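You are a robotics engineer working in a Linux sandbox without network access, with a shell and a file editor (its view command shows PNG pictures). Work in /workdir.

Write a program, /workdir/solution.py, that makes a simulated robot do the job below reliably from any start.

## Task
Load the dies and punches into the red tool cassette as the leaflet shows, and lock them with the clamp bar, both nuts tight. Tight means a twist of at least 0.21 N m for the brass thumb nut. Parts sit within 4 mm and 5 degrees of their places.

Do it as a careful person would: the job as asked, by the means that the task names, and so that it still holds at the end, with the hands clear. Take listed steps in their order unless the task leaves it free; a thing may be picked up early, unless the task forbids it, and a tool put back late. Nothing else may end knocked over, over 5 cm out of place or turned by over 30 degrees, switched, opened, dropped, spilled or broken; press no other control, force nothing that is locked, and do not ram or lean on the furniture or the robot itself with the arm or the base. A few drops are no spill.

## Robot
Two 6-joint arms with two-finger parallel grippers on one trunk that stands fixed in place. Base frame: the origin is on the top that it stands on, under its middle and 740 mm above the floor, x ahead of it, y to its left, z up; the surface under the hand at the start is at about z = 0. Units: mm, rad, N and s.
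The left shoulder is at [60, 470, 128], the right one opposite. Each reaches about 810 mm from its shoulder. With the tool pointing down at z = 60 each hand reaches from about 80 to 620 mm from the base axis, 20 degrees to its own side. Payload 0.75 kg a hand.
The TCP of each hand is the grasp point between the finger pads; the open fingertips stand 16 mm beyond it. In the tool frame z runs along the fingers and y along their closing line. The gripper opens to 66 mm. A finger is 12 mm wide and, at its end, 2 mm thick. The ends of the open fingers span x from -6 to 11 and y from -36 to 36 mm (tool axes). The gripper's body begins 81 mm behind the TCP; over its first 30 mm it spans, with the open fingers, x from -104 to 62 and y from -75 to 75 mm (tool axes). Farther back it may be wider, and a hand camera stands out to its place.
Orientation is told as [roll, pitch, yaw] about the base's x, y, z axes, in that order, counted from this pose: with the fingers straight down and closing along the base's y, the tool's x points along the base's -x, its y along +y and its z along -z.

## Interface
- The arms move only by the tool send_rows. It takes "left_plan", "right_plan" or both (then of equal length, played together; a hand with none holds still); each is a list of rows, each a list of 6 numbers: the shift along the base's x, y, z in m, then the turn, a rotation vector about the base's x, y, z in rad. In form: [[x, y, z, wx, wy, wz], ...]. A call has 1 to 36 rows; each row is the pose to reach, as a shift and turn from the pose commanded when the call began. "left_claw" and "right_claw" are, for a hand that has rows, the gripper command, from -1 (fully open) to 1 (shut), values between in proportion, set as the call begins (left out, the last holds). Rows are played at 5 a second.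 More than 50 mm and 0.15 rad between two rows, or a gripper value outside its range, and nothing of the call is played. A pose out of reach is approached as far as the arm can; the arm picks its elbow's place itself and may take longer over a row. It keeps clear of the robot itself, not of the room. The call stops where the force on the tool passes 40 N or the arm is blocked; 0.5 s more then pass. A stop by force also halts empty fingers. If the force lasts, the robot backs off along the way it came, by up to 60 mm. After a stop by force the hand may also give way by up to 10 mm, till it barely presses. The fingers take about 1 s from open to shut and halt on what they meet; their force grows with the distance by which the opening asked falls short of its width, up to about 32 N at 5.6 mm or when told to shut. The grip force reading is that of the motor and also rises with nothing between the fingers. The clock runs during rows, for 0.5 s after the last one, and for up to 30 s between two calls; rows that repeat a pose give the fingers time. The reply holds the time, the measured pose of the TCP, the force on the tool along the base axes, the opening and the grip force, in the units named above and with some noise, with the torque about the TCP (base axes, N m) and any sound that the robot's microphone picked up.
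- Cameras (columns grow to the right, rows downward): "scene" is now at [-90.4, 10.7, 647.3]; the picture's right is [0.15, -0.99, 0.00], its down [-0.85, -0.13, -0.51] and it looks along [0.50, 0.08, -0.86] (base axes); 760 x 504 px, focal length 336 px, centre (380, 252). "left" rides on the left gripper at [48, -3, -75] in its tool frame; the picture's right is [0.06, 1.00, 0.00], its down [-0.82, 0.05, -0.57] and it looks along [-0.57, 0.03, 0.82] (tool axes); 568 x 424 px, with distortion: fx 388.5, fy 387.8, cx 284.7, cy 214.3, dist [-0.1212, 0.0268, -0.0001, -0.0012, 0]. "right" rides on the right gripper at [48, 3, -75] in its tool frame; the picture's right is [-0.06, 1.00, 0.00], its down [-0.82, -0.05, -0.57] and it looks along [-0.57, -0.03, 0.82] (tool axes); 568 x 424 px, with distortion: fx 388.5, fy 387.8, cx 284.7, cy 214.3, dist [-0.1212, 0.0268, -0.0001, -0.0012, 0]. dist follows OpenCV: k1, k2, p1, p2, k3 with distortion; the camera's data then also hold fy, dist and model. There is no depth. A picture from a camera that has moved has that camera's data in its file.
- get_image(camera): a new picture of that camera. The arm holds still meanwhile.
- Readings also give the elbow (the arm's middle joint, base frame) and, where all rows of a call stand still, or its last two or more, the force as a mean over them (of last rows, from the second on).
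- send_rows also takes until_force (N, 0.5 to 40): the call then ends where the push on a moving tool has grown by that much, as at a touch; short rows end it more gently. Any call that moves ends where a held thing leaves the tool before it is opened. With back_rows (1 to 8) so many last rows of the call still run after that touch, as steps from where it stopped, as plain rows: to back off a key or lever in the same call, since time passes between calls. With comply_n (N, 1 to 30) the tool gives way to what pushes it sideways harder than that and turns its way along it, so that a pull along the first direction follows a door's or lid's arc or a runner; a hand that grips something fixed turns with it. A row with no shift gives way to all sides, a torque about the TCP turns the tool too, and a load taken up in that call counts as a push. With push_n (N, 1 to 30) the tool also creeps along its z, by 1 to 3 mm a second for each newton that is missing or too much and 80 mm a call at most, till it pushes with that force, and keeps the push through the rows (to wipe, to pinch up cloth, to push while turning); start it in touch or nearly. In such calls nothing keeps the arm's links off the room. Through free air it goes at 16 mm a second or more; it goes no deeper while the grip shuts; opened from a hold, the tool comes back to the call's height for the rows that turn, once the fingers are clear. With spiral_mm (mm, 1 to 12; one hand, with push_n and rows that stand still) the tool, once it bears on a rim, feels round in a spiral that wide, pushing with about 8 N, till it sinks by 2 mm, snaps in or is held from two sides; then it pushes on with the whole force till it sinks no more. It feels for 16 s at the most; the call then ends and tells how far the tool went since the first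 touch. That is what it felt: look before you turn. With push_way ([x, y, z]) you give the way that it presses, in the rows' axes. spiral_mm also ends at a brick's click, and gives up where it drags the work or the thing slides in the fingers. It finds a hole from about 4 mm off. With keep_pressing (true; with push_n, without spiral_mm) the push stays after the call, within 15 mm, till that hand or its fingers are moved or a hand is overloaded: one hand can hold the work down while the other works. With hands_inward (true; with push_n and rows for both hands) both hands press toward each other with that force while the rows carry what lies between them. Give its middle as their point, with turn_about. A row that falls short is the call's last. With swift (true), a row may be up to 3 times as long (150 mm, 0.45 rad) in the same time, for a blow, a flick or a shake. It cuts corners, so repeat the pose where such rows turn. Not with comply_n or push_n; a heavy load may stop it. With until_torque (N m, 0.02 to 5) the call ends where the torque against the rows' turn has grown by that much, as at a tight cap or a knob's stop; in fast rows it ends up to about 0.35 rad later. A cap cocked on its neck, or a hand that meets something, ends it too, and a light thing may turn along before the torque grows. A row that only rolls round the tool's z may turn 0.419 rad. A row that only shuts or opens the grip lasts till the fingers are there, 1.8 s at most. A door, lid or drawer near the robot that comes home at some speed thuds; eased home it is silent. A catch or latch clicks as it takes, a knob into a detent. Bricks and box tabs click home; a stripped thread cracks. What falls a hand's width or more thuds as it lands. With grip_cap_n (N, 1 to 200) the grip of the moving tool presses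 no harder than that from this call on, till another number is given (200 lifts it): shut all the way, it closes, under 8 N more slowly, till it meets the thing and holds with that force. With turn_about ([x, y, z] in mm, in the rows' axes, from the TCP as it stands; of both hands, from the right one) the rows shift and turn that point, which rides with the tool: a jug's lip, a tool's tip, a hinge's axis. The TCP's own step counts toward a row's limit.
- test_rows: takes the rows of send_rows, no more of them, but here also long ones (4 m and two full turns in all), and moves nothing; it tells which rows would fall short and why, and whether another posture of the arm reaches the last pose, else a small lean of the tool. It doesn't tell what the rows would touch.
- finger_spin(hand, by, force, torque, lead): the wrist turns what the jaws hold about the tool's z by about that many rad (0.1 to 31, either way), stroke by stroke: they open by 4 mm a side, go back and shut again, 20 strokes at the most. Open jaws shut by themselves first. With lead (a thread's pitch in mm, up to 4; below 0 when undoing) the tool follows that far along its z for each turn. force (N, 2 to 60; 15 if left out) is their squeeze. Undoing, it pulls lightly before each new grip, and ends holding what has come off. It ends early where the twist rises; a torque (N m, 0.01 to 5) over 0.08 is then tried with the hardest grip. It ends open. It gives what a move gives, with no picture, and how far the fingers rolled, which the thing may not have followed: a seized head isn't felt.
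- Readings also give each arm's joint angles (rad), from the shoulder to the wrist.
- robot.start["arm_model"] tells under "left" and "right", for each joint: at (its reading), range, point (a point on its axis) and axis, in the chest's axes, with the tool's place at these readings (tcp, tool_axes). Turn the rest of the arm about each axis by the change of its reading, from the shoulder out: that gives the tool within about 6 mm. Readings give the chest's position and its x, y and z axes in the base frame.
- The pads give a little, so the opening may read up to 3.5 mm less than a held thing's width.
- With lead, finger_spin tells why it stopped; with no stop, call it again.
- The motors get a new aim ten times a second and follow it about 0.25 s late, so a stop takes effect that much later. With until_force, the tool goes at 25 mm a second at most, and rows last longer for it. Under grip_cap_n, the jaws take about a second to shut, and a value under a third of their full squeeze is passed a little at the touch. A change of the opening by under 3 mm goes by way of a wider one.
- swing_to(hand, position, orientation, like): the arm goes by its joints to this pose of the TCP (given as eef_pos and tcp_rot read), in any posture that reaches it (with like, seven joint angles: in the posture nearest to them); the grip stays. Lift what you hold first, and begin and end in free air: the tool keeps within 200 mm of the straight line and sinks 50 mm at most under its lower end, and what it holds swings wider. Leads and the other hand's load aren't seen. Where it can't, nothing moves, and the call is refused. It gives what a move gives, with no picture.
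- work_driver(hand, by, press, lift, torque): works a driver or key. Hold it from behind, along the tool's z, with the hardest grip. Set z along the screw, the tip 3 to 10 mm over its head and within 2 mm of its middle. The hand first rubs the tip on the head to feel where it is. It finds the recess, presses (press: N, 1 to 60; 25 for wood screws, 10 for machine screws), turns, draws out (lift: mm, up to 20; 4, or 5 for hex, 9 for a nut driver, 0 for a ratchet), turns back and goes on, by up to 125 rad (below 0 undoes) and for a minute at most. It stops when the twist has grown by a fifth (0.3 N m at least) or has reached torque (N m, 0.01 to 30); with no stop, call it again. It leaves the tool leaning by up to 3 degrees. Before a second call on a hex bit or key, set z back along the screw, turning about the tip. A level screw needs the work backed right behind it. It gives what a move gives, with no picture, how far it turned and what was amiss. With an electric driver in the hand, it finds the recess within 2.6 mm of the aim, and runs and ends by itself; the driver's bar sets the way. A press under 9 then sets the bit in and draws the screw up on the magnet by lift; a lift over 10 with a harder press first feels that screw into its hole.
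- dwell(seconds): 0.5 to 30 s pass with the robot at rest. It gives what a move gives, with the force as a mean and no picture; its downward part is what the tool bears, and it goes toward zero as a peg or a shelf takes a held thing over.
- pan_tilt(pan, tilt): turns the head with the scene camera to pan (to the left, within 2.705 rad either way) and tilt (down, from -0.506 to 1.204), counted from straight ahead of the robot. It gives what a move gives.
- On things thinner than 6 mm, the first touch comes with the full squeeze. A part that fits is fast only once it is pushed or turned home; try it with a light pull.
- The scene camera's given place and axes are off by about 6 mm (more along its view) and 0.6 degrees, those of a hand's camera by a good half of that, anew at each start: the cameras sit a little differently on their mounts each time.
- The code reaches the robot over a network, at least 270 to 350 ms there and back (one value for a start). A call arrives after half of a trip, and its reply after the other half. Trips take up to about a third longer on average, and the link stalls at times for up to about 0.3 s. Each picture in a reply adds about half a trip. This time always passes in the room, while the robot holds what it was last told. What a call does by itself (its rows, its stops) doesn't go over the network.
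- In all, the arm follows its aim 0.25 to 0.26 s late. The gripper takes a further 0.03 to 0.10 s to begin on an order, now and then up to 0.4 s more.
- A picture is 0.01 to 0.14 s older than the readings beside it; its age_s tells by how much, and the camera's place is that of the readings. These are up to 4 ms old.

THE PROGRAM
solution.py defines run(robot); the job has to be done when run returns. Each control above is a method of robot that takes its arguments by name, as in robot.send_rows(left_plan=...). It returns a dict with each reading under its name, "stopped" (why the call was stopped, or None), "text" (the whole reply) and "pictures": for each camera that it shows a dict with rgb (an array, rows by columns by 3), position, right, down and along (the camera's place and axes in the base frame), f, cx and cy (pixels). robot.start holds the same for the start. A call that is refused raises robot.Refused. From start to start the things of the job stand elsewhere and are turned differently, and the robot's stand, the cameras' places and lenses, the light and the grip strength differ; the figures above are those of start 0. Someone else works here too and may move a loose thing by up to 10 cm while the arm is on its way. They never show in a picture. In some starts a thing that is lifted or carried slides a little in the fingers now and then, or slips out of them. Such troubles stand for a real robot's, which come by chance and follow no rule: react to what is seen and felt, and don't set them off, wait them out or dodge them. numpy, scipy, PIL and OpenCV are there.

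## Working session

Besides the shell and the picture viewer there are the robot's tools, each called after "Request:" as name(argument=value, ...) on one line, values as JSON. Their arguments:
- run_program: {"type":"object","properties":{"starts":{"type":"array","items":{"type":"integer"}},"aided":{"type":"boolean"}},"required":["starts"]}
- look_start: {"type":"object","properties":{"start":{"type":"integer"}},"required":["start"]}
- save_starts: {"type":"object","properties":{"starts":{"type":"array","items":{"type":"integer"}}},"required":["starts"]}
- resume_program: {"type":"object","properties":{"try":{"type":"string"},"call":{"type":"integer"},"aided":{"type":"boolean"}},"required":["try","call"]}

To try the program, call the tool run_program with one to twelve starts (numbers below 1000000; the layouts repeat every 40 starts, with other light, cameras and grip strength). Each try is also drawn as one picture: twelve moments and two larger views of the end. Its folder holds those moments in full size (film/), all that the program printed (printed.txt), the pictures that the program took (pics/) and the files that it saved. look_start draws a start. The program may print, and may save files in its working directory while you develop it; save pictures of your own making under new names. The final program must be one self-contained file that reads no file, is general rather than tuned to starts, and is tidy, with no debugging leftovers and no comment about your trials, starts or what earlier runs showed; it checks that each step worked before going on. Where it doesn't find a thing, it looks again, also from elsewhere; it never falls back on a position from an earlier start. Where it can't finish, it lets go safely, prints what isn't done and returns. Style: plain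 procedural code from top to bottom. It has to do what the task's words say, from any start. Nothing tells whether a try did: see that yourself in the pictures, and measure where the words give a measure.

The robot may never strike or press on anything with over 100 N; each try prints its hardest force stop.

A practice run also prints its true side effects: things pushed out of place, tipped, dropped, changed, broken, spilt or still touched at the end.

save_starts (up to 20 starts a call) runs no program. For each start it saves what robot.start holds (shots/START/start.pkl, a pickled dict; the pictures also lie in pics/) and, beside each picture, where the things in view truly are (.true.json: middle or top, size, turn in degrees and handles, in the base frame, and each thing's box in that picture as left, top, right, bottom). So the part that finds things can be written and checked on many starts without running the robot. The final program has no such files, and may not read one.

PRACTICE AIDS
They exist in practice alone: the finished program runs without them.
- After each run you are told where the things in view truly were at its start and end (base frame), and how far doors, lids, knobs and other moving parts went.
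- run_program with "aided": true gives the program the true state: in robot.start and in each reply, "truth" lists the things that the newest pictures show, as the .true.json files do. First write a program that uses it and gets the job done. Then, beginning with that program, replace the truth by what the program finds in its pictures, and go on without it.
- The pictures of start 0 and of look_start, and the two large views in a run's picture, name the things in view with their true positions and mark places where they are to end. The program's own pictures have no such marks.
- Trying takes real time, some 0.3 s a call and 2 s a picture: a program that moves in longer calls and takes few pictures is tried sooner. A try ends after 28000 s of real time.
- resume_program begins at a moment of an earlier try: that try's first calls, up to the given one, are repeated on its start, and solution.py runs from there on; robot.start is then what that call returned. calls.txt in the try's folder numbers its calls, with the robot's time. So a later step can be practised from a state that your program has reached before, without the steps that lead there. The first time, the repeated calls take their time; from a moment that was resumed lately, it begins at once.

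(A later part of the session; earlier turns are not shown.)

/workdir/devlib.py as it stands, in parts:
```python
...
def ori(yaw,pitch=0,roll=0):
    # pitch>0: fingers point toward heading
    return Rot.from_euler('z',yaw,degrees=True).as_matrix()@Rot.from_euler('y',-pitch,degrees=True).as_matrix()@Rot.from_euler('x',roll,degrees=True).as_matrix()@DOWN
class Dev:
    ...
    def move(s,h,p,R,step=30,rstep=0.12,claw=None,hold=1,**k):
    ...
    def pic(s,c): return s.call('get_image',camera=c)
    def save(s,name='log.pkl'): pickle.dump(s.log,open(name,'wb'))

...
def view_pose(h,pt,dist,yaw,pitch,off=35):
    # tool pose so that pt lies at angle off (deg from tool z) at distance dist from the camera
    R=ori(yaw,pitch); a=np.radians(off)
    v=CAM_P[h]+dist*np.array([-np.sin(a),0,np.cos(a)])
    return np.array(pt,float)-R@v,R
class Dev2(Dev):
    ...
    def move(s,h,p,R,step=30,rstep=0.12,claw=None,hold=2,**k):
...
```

Request:
run_program(starts=[0], aided=true)

```text
start 0: the program ran to its end; ended at 45 s after 27 calls; force stops 0; side effects: none; picture: runs/005_start0/film.png
truly, at the start (base frame, mm): green-banded die middle [211.0, 476.0, 17.0], turned 12.0 degrees; red-banded die middle [323.0, 212.0, 10.0], turned -63.0 degrees; blue-banded die middle [345.0, 485.0, 17.0], turned -14.0 degrees; yellow-banded die middle [145.0, 205.0, 30.0], turned 171.0 degrees; ear punch middle [469.0, -227.0, 40.0], turned -63.0 degrees; orange-banded punch middle [452.0, -343.0, 40.0], turned -121.0 degrees; blue-banded punch middle [127.0, -145.0, 40.0], turned 12.0 degrees; ear punch middle [423.0, -149.0, 40.0], turned -160.0 degrees; clamp bar middle [409.0, 67.0, 47.0], turned -80.0 degrees; brass thumb nut middle [452.0, 264.0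, 9.0], turned 44.0 degrees; brass thumb nut middle [333.0, -139.0, 9.0], turned -40.0 degrees; leaflet middle [598.0, 96.0, 133.0], turned -93.0 degrees; ring binder middle [620.0, 560.0, 159.0], turned -88.0 degrees
truly, at the end (base frame, mm): green-banded die middle [211.0, 476.0, 17.0], turned 12.0 degrees; red-banded die middle [323.0, 212.0, 10.0], turned -63.0 degrees; blue-banded die middle [345.0, 485.0, 17.0], turned -14.0 degrees; yellow-banded die middle [145.0, 205.0, 30.0], turned 171.0 degrees; ear punch middle [469.0, -227.0, 40.0], turned -63.0 degrees; orange-banded punch middle [452.0, -343.0, 40.0], turned -121.0 degrees; blue-banded punch middle [127.0, -145.0, 40.0], turned 12.0 degrees; ear punch middle [423.0, -149.0, 40.0], turned -160.0 degrees; clamp bar middle [409.0, 67.0, 47.0], turned -80.0 degrees; brass thumb nut middle [452.0, 264.0, 9.0], turned 44.0 degrees; brass thumb nut middle [333.0, -139.0, 9.0], turned -40.0 degrees; leaflet middle [598.0, 96.0, 133.0], turned -93.0 degrees; ring binder middle [620.0, 560.0, 159.0], turned -88.0 degrees
2.3 right to [ 330. -250.  240.] err [ 2.1  1.8 -1. ] [-0.3  0.9  0. ] None [12.8, 12.0, 6.0] 65.9 []
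4.7 left to [338. 247. 233.] err [ 1.  -0.8 -2.5] [ 0.5  0.8 -0.1] None [8.4, -8.8, 4.6] 66.2 []
7.4 left to [529. 250. 216.] err [-5.6  1.1 -0.4] [ 0.1  0.5 -0.5] None [-12.3, 5.2, -3.1] 66.2 []
10.1 left to [487. 250. 134.] err [-1.   1.5 -4.3] [ 0.3  0.6 -0.2] None [7.6, -4.2, 3.4] 66.2 []
12.5 left to [451. 249.  74.] err [2.8 1.4 3.6] [-0.6 -0.6 -0.1] None [1.6, -0.4, 4.8] 66.2 []
15.1 left to [411. 249. 174.] err [ -0.6   3.8 -12.2] [ 0.8  1.3 -0.1] None [2.0, 0.0, -9.6] 66.2 []
17.6 left to [523. 116. 216.] err [ 1.   1.1 -4.3] [-0.1  0.5 -0.1] None [-13.3, 14.6, -5.4] 66.2 []
20.3 left to [481. 116. 134.] err [  1.6   1.5 -17.5] [ 1.2  1.1 -0.3] None [12.7, -13.8, -1.4] 66.2 []
22.7 left to [444. 115.  74.] err [ 7.   0.9 11.9] [-2.2 -1.4  1.1] None [11.4, -8.7, 12.6] 66.1 []
25.3 left to [404. 115. 174.] err [ -0.4  -1.2 -17.3] [ 1.4  0.9 -0.2] None [0.6, 0.5, -9.6] 66.2 []
28.2 left to [300. 300. 240.] err [ 3.4 -3.3 -1.3] [ 0.1  0.1 -0.1] None [10.9, -8.8, 4.0] 66.2 []
30.5 right to [ 330. -250.  240.] err [0.3 0.4 0.2] [-0.2  0.7  0.3] None [9.6, 9.5, 5.2] 65.9 []
33.6 right to [516. -60. 216.] err [-0.8  0.3  1.9] [0.5 0.4 0.4] None [-13.0, -16.7, -5.8] 65.9 []
36.3 right to [474. -60. 134.] err [ -1.7  -0.7 -17.7] [-1.4  1.4  0.4] None [13.3, 18.6, -1.4] 65.9 []
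38.8 right to [437. -59.  74.] err [ 0.6 -0.6  8.6] [ 1.1 -0.5  0.4] None [0.5, 0.1, 3.4] 65.9 []
41.5 right to [397. -59. 174.] err [ -2.   -4.3 -17.5] [-1.4  1.1  0.2] None [1.4, -0.3, -9.0] 65.9 []
44.6 right to [ 300. -300.  240.] err [0.7 2.  0. ] [ 0.2  0.2 -0.1] None [9.3, 8.4, 2.8] 65.9 []
```

```bash
cd /workdir; cat > mont.py <<'E'
import sys,glob
from PIL import Image, ImageDraw
def mont(files,out,cols=3,rot=True,scale=1.0):
    ims=[]
    for f in files:
        im=Image.open(f).convert('RGB')
        if rot and 'scene' not in f: im=im.rotate(180)
        if scale!=1: im=im.resize((int(im.width*scale),int(im.height*scale)),Image.LANCZOS)
        ImageDraw.Draw(im).text((3,3),f.split('/')[-1],fill=(255,255,0))
        ims.append(im)
    w=max(i.width for i in ims);h=max(i.height for i in ims)
    W=Image.new('RGB',(w*cols,h*((len(ims)+cols-1)//cols)))
    for i,im in enumerate(ims): W.paste(im,((i%cols)*w,(i//cols)*h))
    W.save(out)
if __name__=='__main__':
    mont(sys.argv[4:],sys.argv[1],int(sys.argv[2]),True,float(sys.argv[3]))
E
ls runs/005_start0/pics/*.png; python3 mont.py pics/a.png 3 1 $(ls runs/005_start0/pics/*.png | grep -v 000_ | grep -v scene)
```

```text
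runs/005_start0/pics/000_left.png
runs/005_start0/pics/000_right.png
runs/005_start0/pics/000_scene.png
runs/005_start0/pics/005_left.png
runs/005_start0/pics/007_left.png
runs/005_start0/pics/010_left.png
runs/005_start0/pics/014_left.png
runs/005_start0/pics/016_left.png
runs/005_start0/pics/019_left.png
runs/005_start0/pics/026_right.png
runs/005_start0/pics/028_right.png
runs/005_start0/pics/031_right.png
runs/005_start0/pics/035_scene.png
```

View /workdir/pics/a.png

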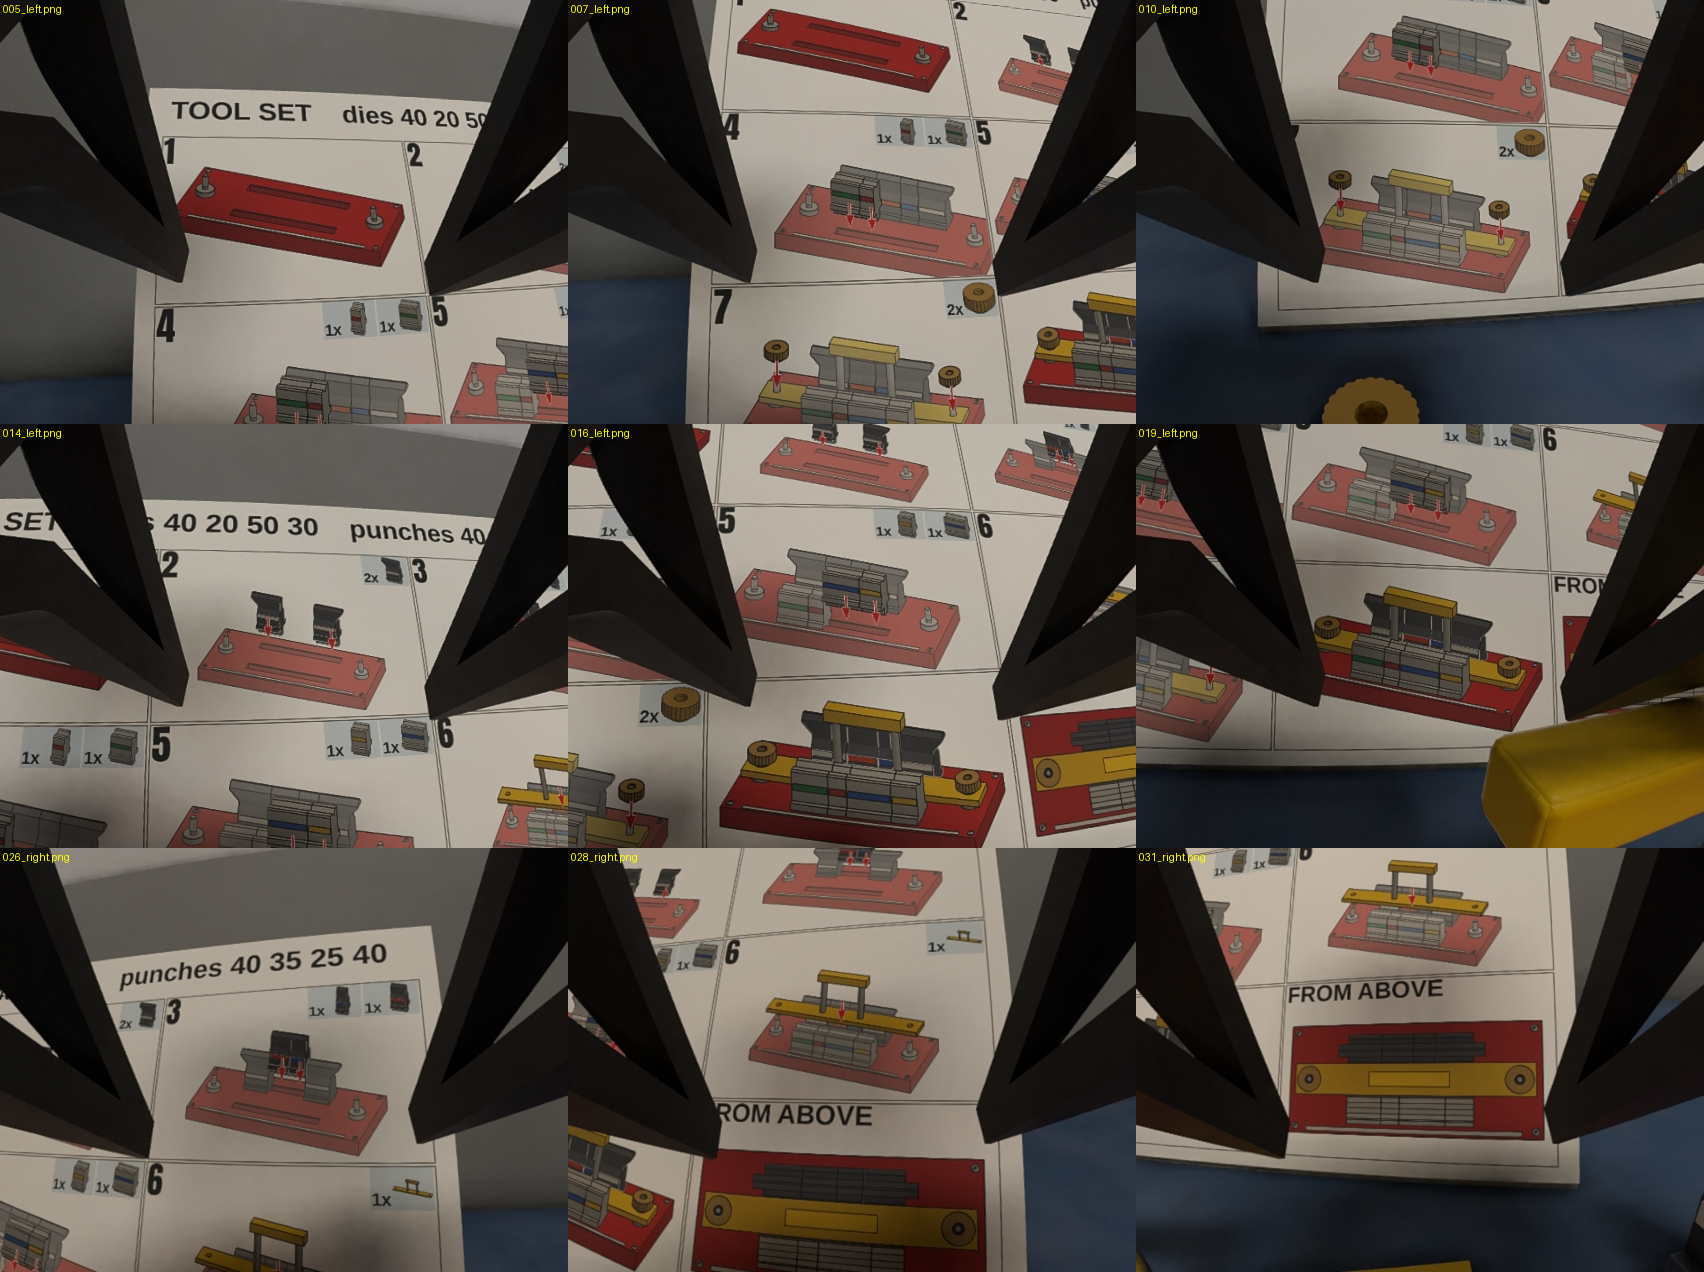

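```bash
cd /workdir; python3 - <<'E'
from PIL import Image
P='runs/005_start0/pics/'
def c(f,b,s=4): 
    im=Image.open(P+f).rotate(180).crop(b); return im.resize((im.width*s,im.height*s),Image.LANCZOS).point(lambda v:int(255*(v/255)**0.6))
W=Image.new('RGB',(1760,1900))
W.paste(c('014_left.png',(190,130,410,290)),(0,0))
W.paste(c('026_right.png',(180,130,400,310)),(880,0))
W.paste(c('016_left.png',(150,260,370,420)),(0,640))
W.paste(c('028_right.png',(150,280,420,424),3),(880,730))
W.paste(c('010_left.png',(190,0,410,130)),(0,1300))
W.paste(c('019_left.png',(180,150,400,310)),(880,1200))
W.save('pics/a.png')
E
```

```text
(no output)
```

View /workdir/pics/a.png

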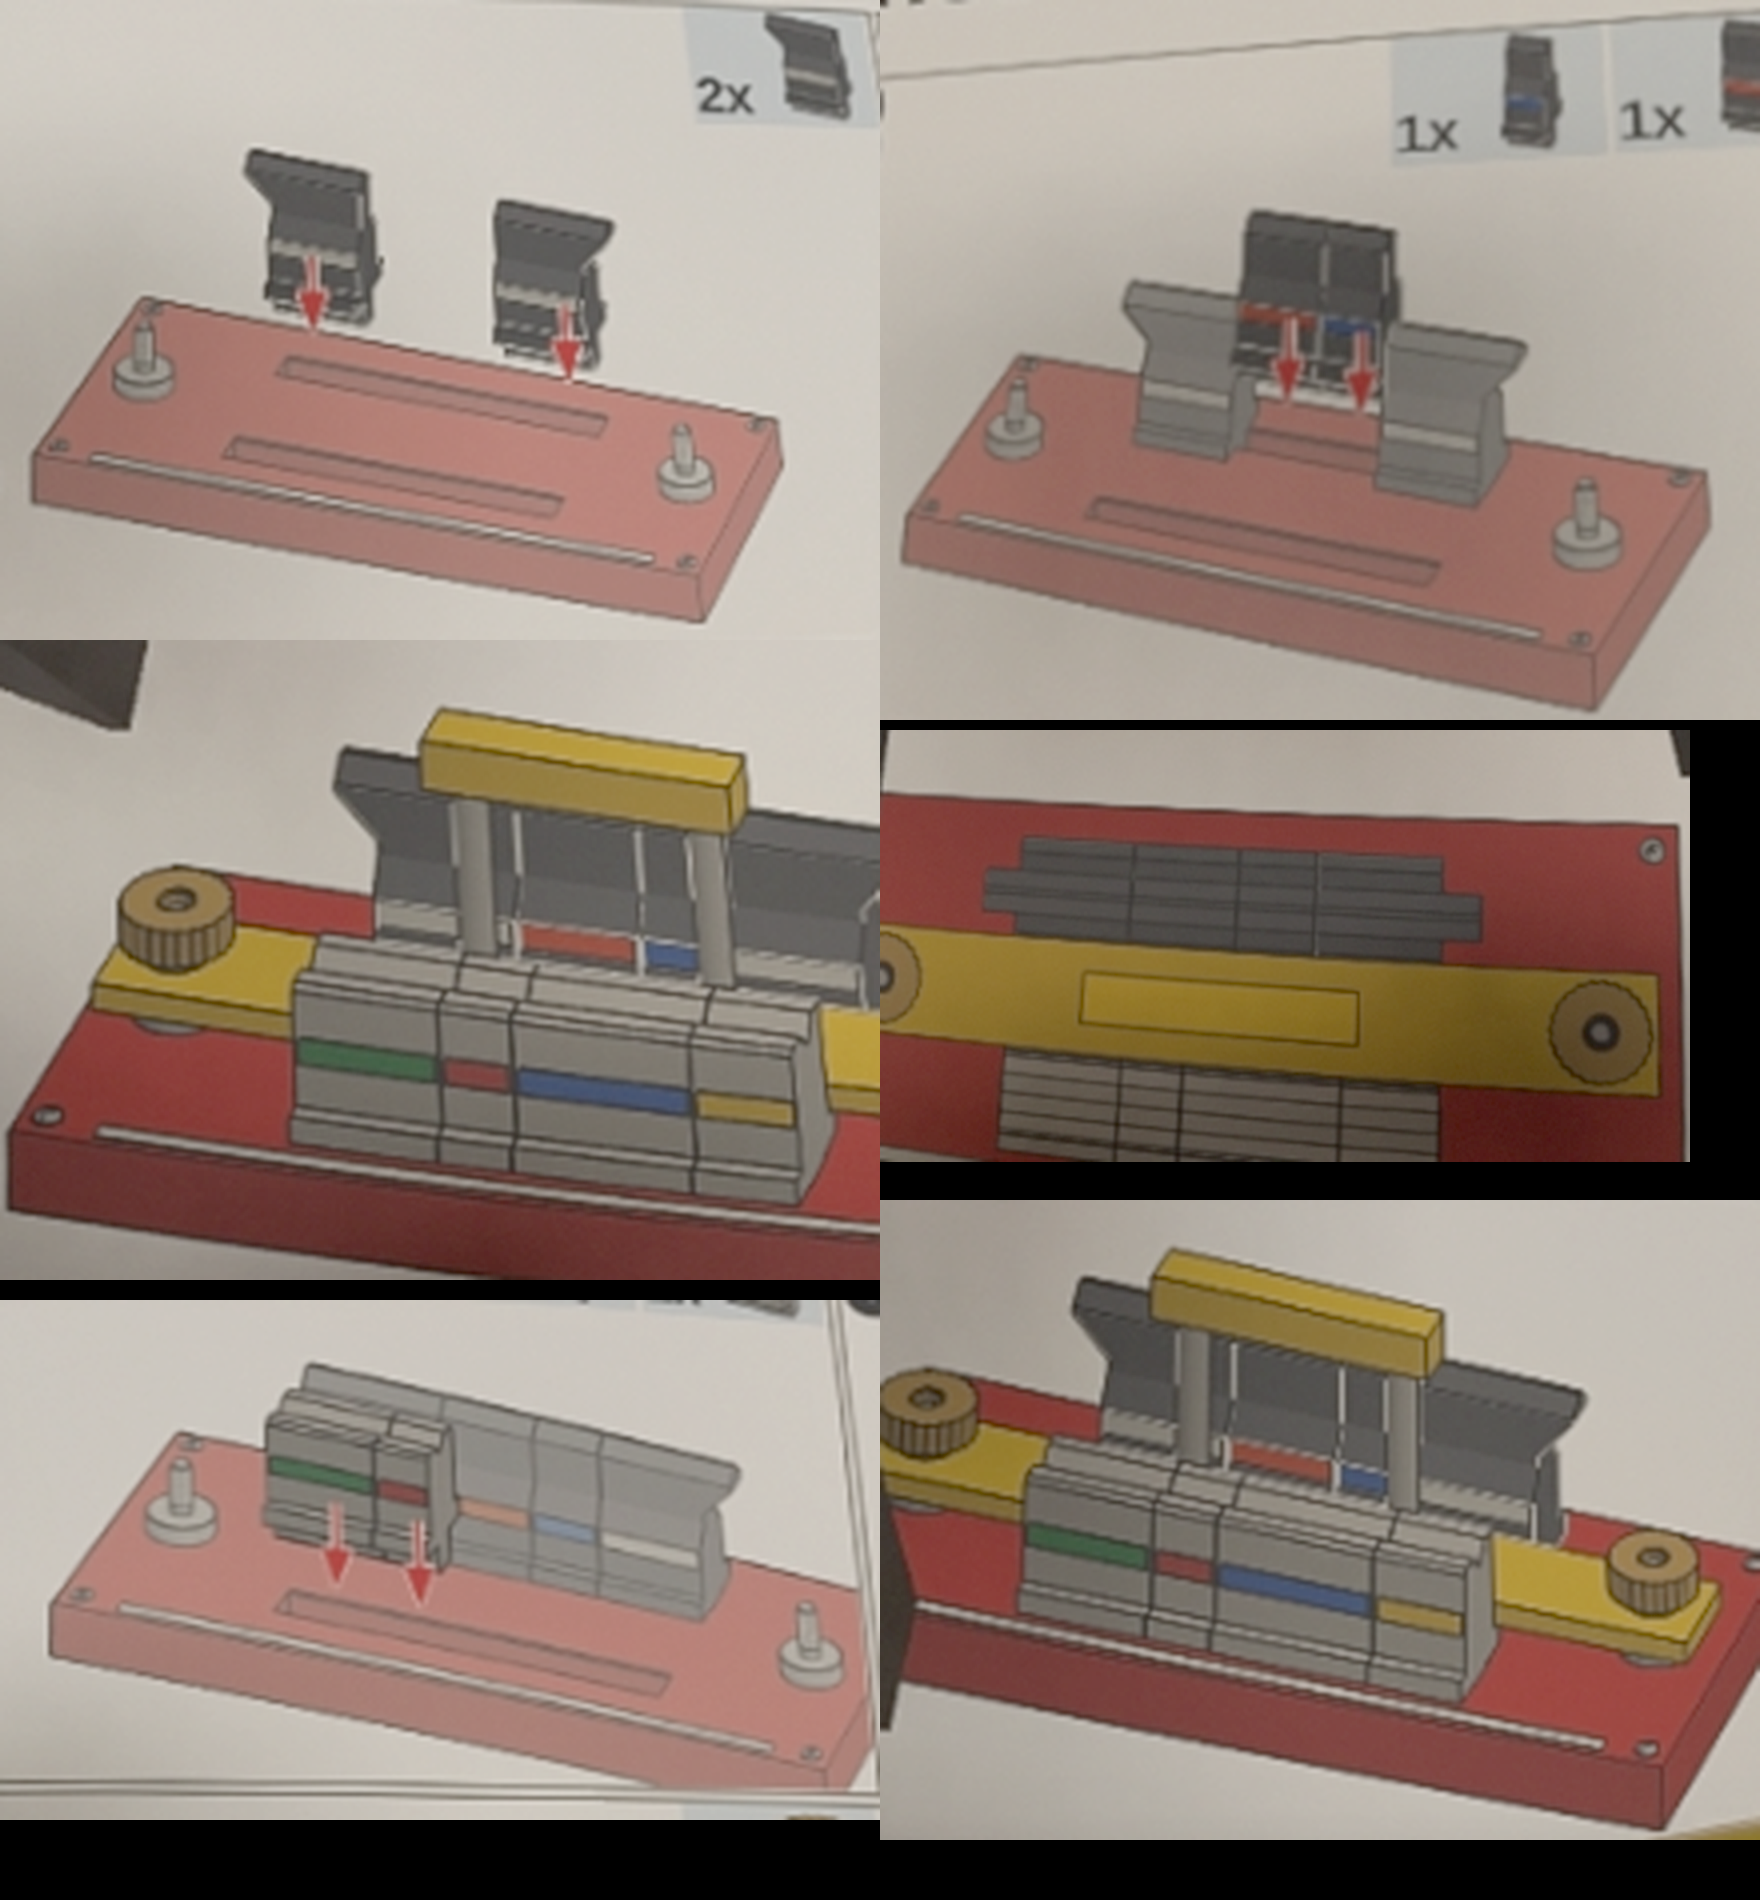

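```bash
cd /workdir; cat > solution.py <<'E'
import sys, os
sys.path.insert(0,'/workdir')
from devlib import *
def run(robot):
    D=Dev2(robot)
    def look(h,pt,dist,yaw,pitch,off=25,tag=''):
        p,R=view_pose(h,pt,dist,yaw,pitch,off)
        print('look',tag,len(D.log))
        if D.move(h,p,R,step=40,rstep=0.14): D.pic(h)
    def up(h,z=170):
        p=D.cmd[h][0].copy(); p[2]=z; D.move(h,p,D.cmd[h][1],step=40)
    D.move('right',[250,-300,220],ori(0))
    h='left'
    look(h,[323,212,20],140,-40,-15,20,'red')
    look(h,[323,212,20],140,-110,-15,20,'red')
    look(h,[323,212,10],140,-63,20,25,'red')
    look(h,[323,212,10],140,10,20,25,'red')
    up(h)
    look(h,[145,205,30],160,-100,-15,20,'yellow')
    look(h,[145,205,30],150,-100,35,30,'yellow')
    look(h,[145,205,30],150,-50,35,30,'yellow')
    look(h,[145,205,30],150,-9,35,30,'yellow')
    up(h)
    look(h,[300,70,25],280,-60,-10,22,'cass')
    look(h,[300,70,25],280,0,0,25,'cass')
    look(h,[300,70,25],280,-90,10,25,'cass')
    look(h,[300,160,30],140,-60,-15,20,'cass')
    look(h,[300,160,30],140,-90,35,30,'cass')
    look(h,[300,100,25],140,-90,-10,20,'cass')
    up(h)
    look(h,[409,120,30],220,-30,10,25,'bar')
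    look(h,[409,67,30],260,-50,10,25,'bar')
    look(h,[420,180,8],140,-50,0,20,'bar')
    look(h,[452,264,10],120,-30,-15,20,'nut')
    look(h,[452,264,10],120,-10,20,30,'nut')
    up(h)
    look(h,[310,330,20],260,-30,-15,20,'rack')
    look(h,[310,330,20],180,-90,15,20,'rack')
    look(h,[345,485,20],140,-14,0,20,'bluedie')
    look(h,[211,476,20],140,12,0,20,'greendie')
    up(h)
    D.move(h,[250,330,220],ori(0))
    h='right'
    look(h,[127,-145,40],180,90,-15,20,'bluep')
    look(h,[127,-145,40],170,102,35,30,'bluep')
    look(h,[127,-145,40],170,55,35,30,'bluep')
    look(h,[127,-145,40],170,12,40,30,'bluep')
    up(h)
    look(h,[423,-149,40],180,20,35,30,'ear')
    look(h,[423,-149,40],190,60,-15,20,'ear')
    look(h,[423,-149,40],190,100,30,25,'ear')
    up(h)
    look(h,[300,20,25],280,60,0,22,'cass')
    look(h,[300,-50,25],150,60,0,22,'cass')
    look(h,[290,-250,20],260,30,-15,20,'rack')
    up(h)
    D.pic('scene')
    D.save()
E
```

```text
(no output)
```

Request:
run_program(starts=[0], aided=true)

```text
start 0: the program ran to its end; ended at 131 s after 77 calls; force stops 0; side effects: none; picture: runs/006_start0/film.png
truly, at the start (base frame, mm): green-banded die middle [211.0, 476.0, 17.0], turned 12.0 degrees; red-banded die middle [323.0, 212.0, 10.0], turned -63.0 degrees; blue-banded die middle [345.0, 485.0, 17.0], turned -14.0 degrees; yellow-banded die middle [145.0, 205.0, 30.0], turned 171.0 degrees; ear punch middle [469.0, -227.0, 40.0], turned -63.0 degrees; orange-banded punch middle [452.0, -343.0, 40.0], turned -121.0 degrees; blue-banded punch middle [127.0, -145.0, 40.0], turned 12.0 degrees; ear punch middle [423.0, -149.0, 40.0], turned -160.0 degrees; clamp bar middle [409.0, 67.0, 47.0], turned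 -80.0 degrees; brass thumb nut middle [452.0, 264.0, 9.0], turned 44.0 degrees; brass thumb nut middle [333.0, -139.0, 9.0], turned -40.0 degrees; leaflet middle [598.0, 96.0, 133.0], turned -93.0 degrees; ring binder middle [620.0, 560.0, 159.0], turned -88.0 degrees
truly, at the end (base frame, mm): green-banded die middle [211.0, 476.0, 17.0], turned 12.0 degrees; red-banded die middle [323.0, 212.0, 10.0], turned -63.0 degrees; blue-banded die middle [345.0, 485.0, 17.0], turned -14.0 degrees; yellow-banded die middle [145.0, 205.0, 30.0], turned 171.0 degrees; ear punch middle [469.0, -227.0, 40.0], turned -63.0 degrees; orange-banded punch middle [452.0, -343.0, 40.0], turned -121.0 degrees; blue-banded punch middle [127.0, -145.0, 40.0], turned 12.0 degrees; ear punch middle [423.0, -149.0, 40.0], turned -160.0 degrees; clamp bar middle [409.0, 67.0, 47.0], turned -80.0 degrees; brass thumb nut middle [452.0, 264.0, 9.0], turned 44.0 degrees; brass thumb nut middle [333.0, -139.0, 9.0], turned -40.0 degrees; leaflet middle [604.0, 98.0, 133.0], turned -94.0 degrees; ring binder middle [620.0, 560.0, 159.0], turned -88.0 degrees
.8] [-0.4  1.  -0.1] None [-12.5, 9.0, -0.1] 66.2 []
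look nut 39
68.7 left to [468. 258.  45.] err [-3.4 -2.6  2.3] [-0.8  0.1 -0.4] None [-15.5, 6.2, 1.3] 66.2 []
look nut 41
71.8 left to [431. 271.  34.] err [-2.2  4.  -7.8] [ 0.5  1.4 -0.1] None [12.6, -7.8, -4.1] 66.2 []
74.4 left to [431. 271. 170.] err [  0.5   0.5 -13.3] [ 0.7  1.6 -0.2] None [0.3, -0.1, -9.1] 66.2 []
look rack 44
76.9 left to [315. 330. 195.] err [ 2.  -0.5 -2.8] [-0.2  0.9 -0. ] None [6.7, -5.9, -2.3] 66.2 []
look rack 46
80.6 left to [313. 368. 108.] err [-0.4 -0.5  1.7] [-0.3  1.7 -0.2] None [8.9, -3.2, 2.2] 66.2 []
look bluedie 48
84.5 left to [346. 488.  77.] err [-4.4 -0.4  3.7] [-0.8 -0.1 -0.4] None [-10.4, -1.7, -1.6] 66.2 []
look greendie 50
87.1 left to [211. 479.  77.] err [0.7 1.5 6.8] [-0.3 -0.4 -0.1] None [9.2, 1.1, 2.2] 66.2 []
89.6 left to [211. 479. 170.] err [-0.8  0.8  1.2] [-0.5  0.3 -0.3] None [2.5, -1.1, -9.1] 66.2 []
92.1 left to [250. 330. 220.] err [-3.1  3.3  4.3] [-0.2 -0.2  0.1] None [-5.9, 5.5, -5.2] 66.2 []
look bluep 54
95.8 right to [ 130. -134.  135.] err [-1.4 -3.7  7.8] [ 0.5  1.2 -0.7] None [-2.2, -14.1, -4.0] 65.9 []
look bluep 56
99.0 right to [ 145. -215.   78.] err [-2.3 -1.3  3.7] [-0.5  2.   1. ] None [7.5, 10.8, -1.4] 65.9 []
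look bluep 58
102.1 right to [  88. -206.   78.] err [ 0.5 -6.1  6.7] [0.5 0.4 0.5] None [5.1, -9.5, -2.6] 65.9 []
look bluep 60
105.2 right to [  54. -163.   72.] err [ 1.3 -3.   7.8] [ 0.3 -0.7  0.9] None [6.5, -9.9, 0.0] 65.9 []
107.7 right to [  54. -163.  170.] err [ 1.4 -0.  -1.3] [-1.1 -1.4  0.9] None [-0.3, 1.4, -9.7] 65.9 []
look ear 63
110.6 right to [ 348. -179.   83.] err [-3.3 -6.1  4.4] [0.5 0.2 0.3] None [-8.6, -8.2, 1.1] 65.9 []
look ear 65
114.0 right to [ 431. -141.  145.] err [-2.7  0.6  4.1] [ 0.9  1.  -0.5] None [-20.9, -18.6, -8.0] 65.9 []
look ear 67
117.5 right to [ 439. -224.  109.] err [-2.9 -1.5 -8. ] [-0.6  3.2  0.5] None [17.0, 7.0, -3.2] 65.9 []
119.8 right to [ 439. -224.  170.] err [ -2.8  -0.6 -11.9] [-0.4  3.5  0.5] None [0.9, 0.8, -9.1] 65.9 []
look cass 70
122.5 right to [274. -31. 210.] err [ 0.5 -0.7  0.8] [0.5 1.1 0.2] None [-10.6, -21.7, -10.6] 65.9 []
look cass 72
125.1 right to [298. -59.  90.] err [-3.8 -1.4 -8.3] [-0.8  1.7  0.1] None [8.6, 16.2, 1.2] 65.9 []
look rack 74
128.2 right to [ 295. -250.  195.] err [-0.1  2.4 -1.1] [ 0.1  0.9 -0.1] None [11.7, 11.9, 0.6] 65.9 []
130.3 right to [ 295. -250.  170.] err [-1.8  0.4  3.5] [ 0.1  0.6 -0.3] None [8.1, 7.9, 5.5] 65.9 []
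```

```bash
cd /workdir; grep -E "UNREACH|look" runs/006_start0/printed.txt | tr '\n' ';'; F=($(ls runs/006_start0/pics/*.png | grep -v 000_ | grep -v scene)); echo ${#F[@]}; python3 mont.py pics/a.png 3 1 ${F[@]:0:12};  python3 mont.py pics/b.png 3 1 ${F[@]:12:12}; python3 mont.py pics/c.png 3 1 ${F[@]:24:12}
```

```text
look red 2;look red 4;look red 6;look red 8;look yellow 11;look yellow 13;look yellow 15;look yellow 17;look cass 20;look cass 22;look cass 24;look cass 26;look cass 28;look cass 30;look bar 33;look bar 35;look bar 37;look nut 39;look nut 41;look rack 44;look rack 46;look bluedie 48;look greendie 50;look bluep 54;look bluep 56;look bluep 58;look bluep 60;look ear 63;look ear 65;look ear 67;look cass 70;look cass 72;look rack 74;33
```

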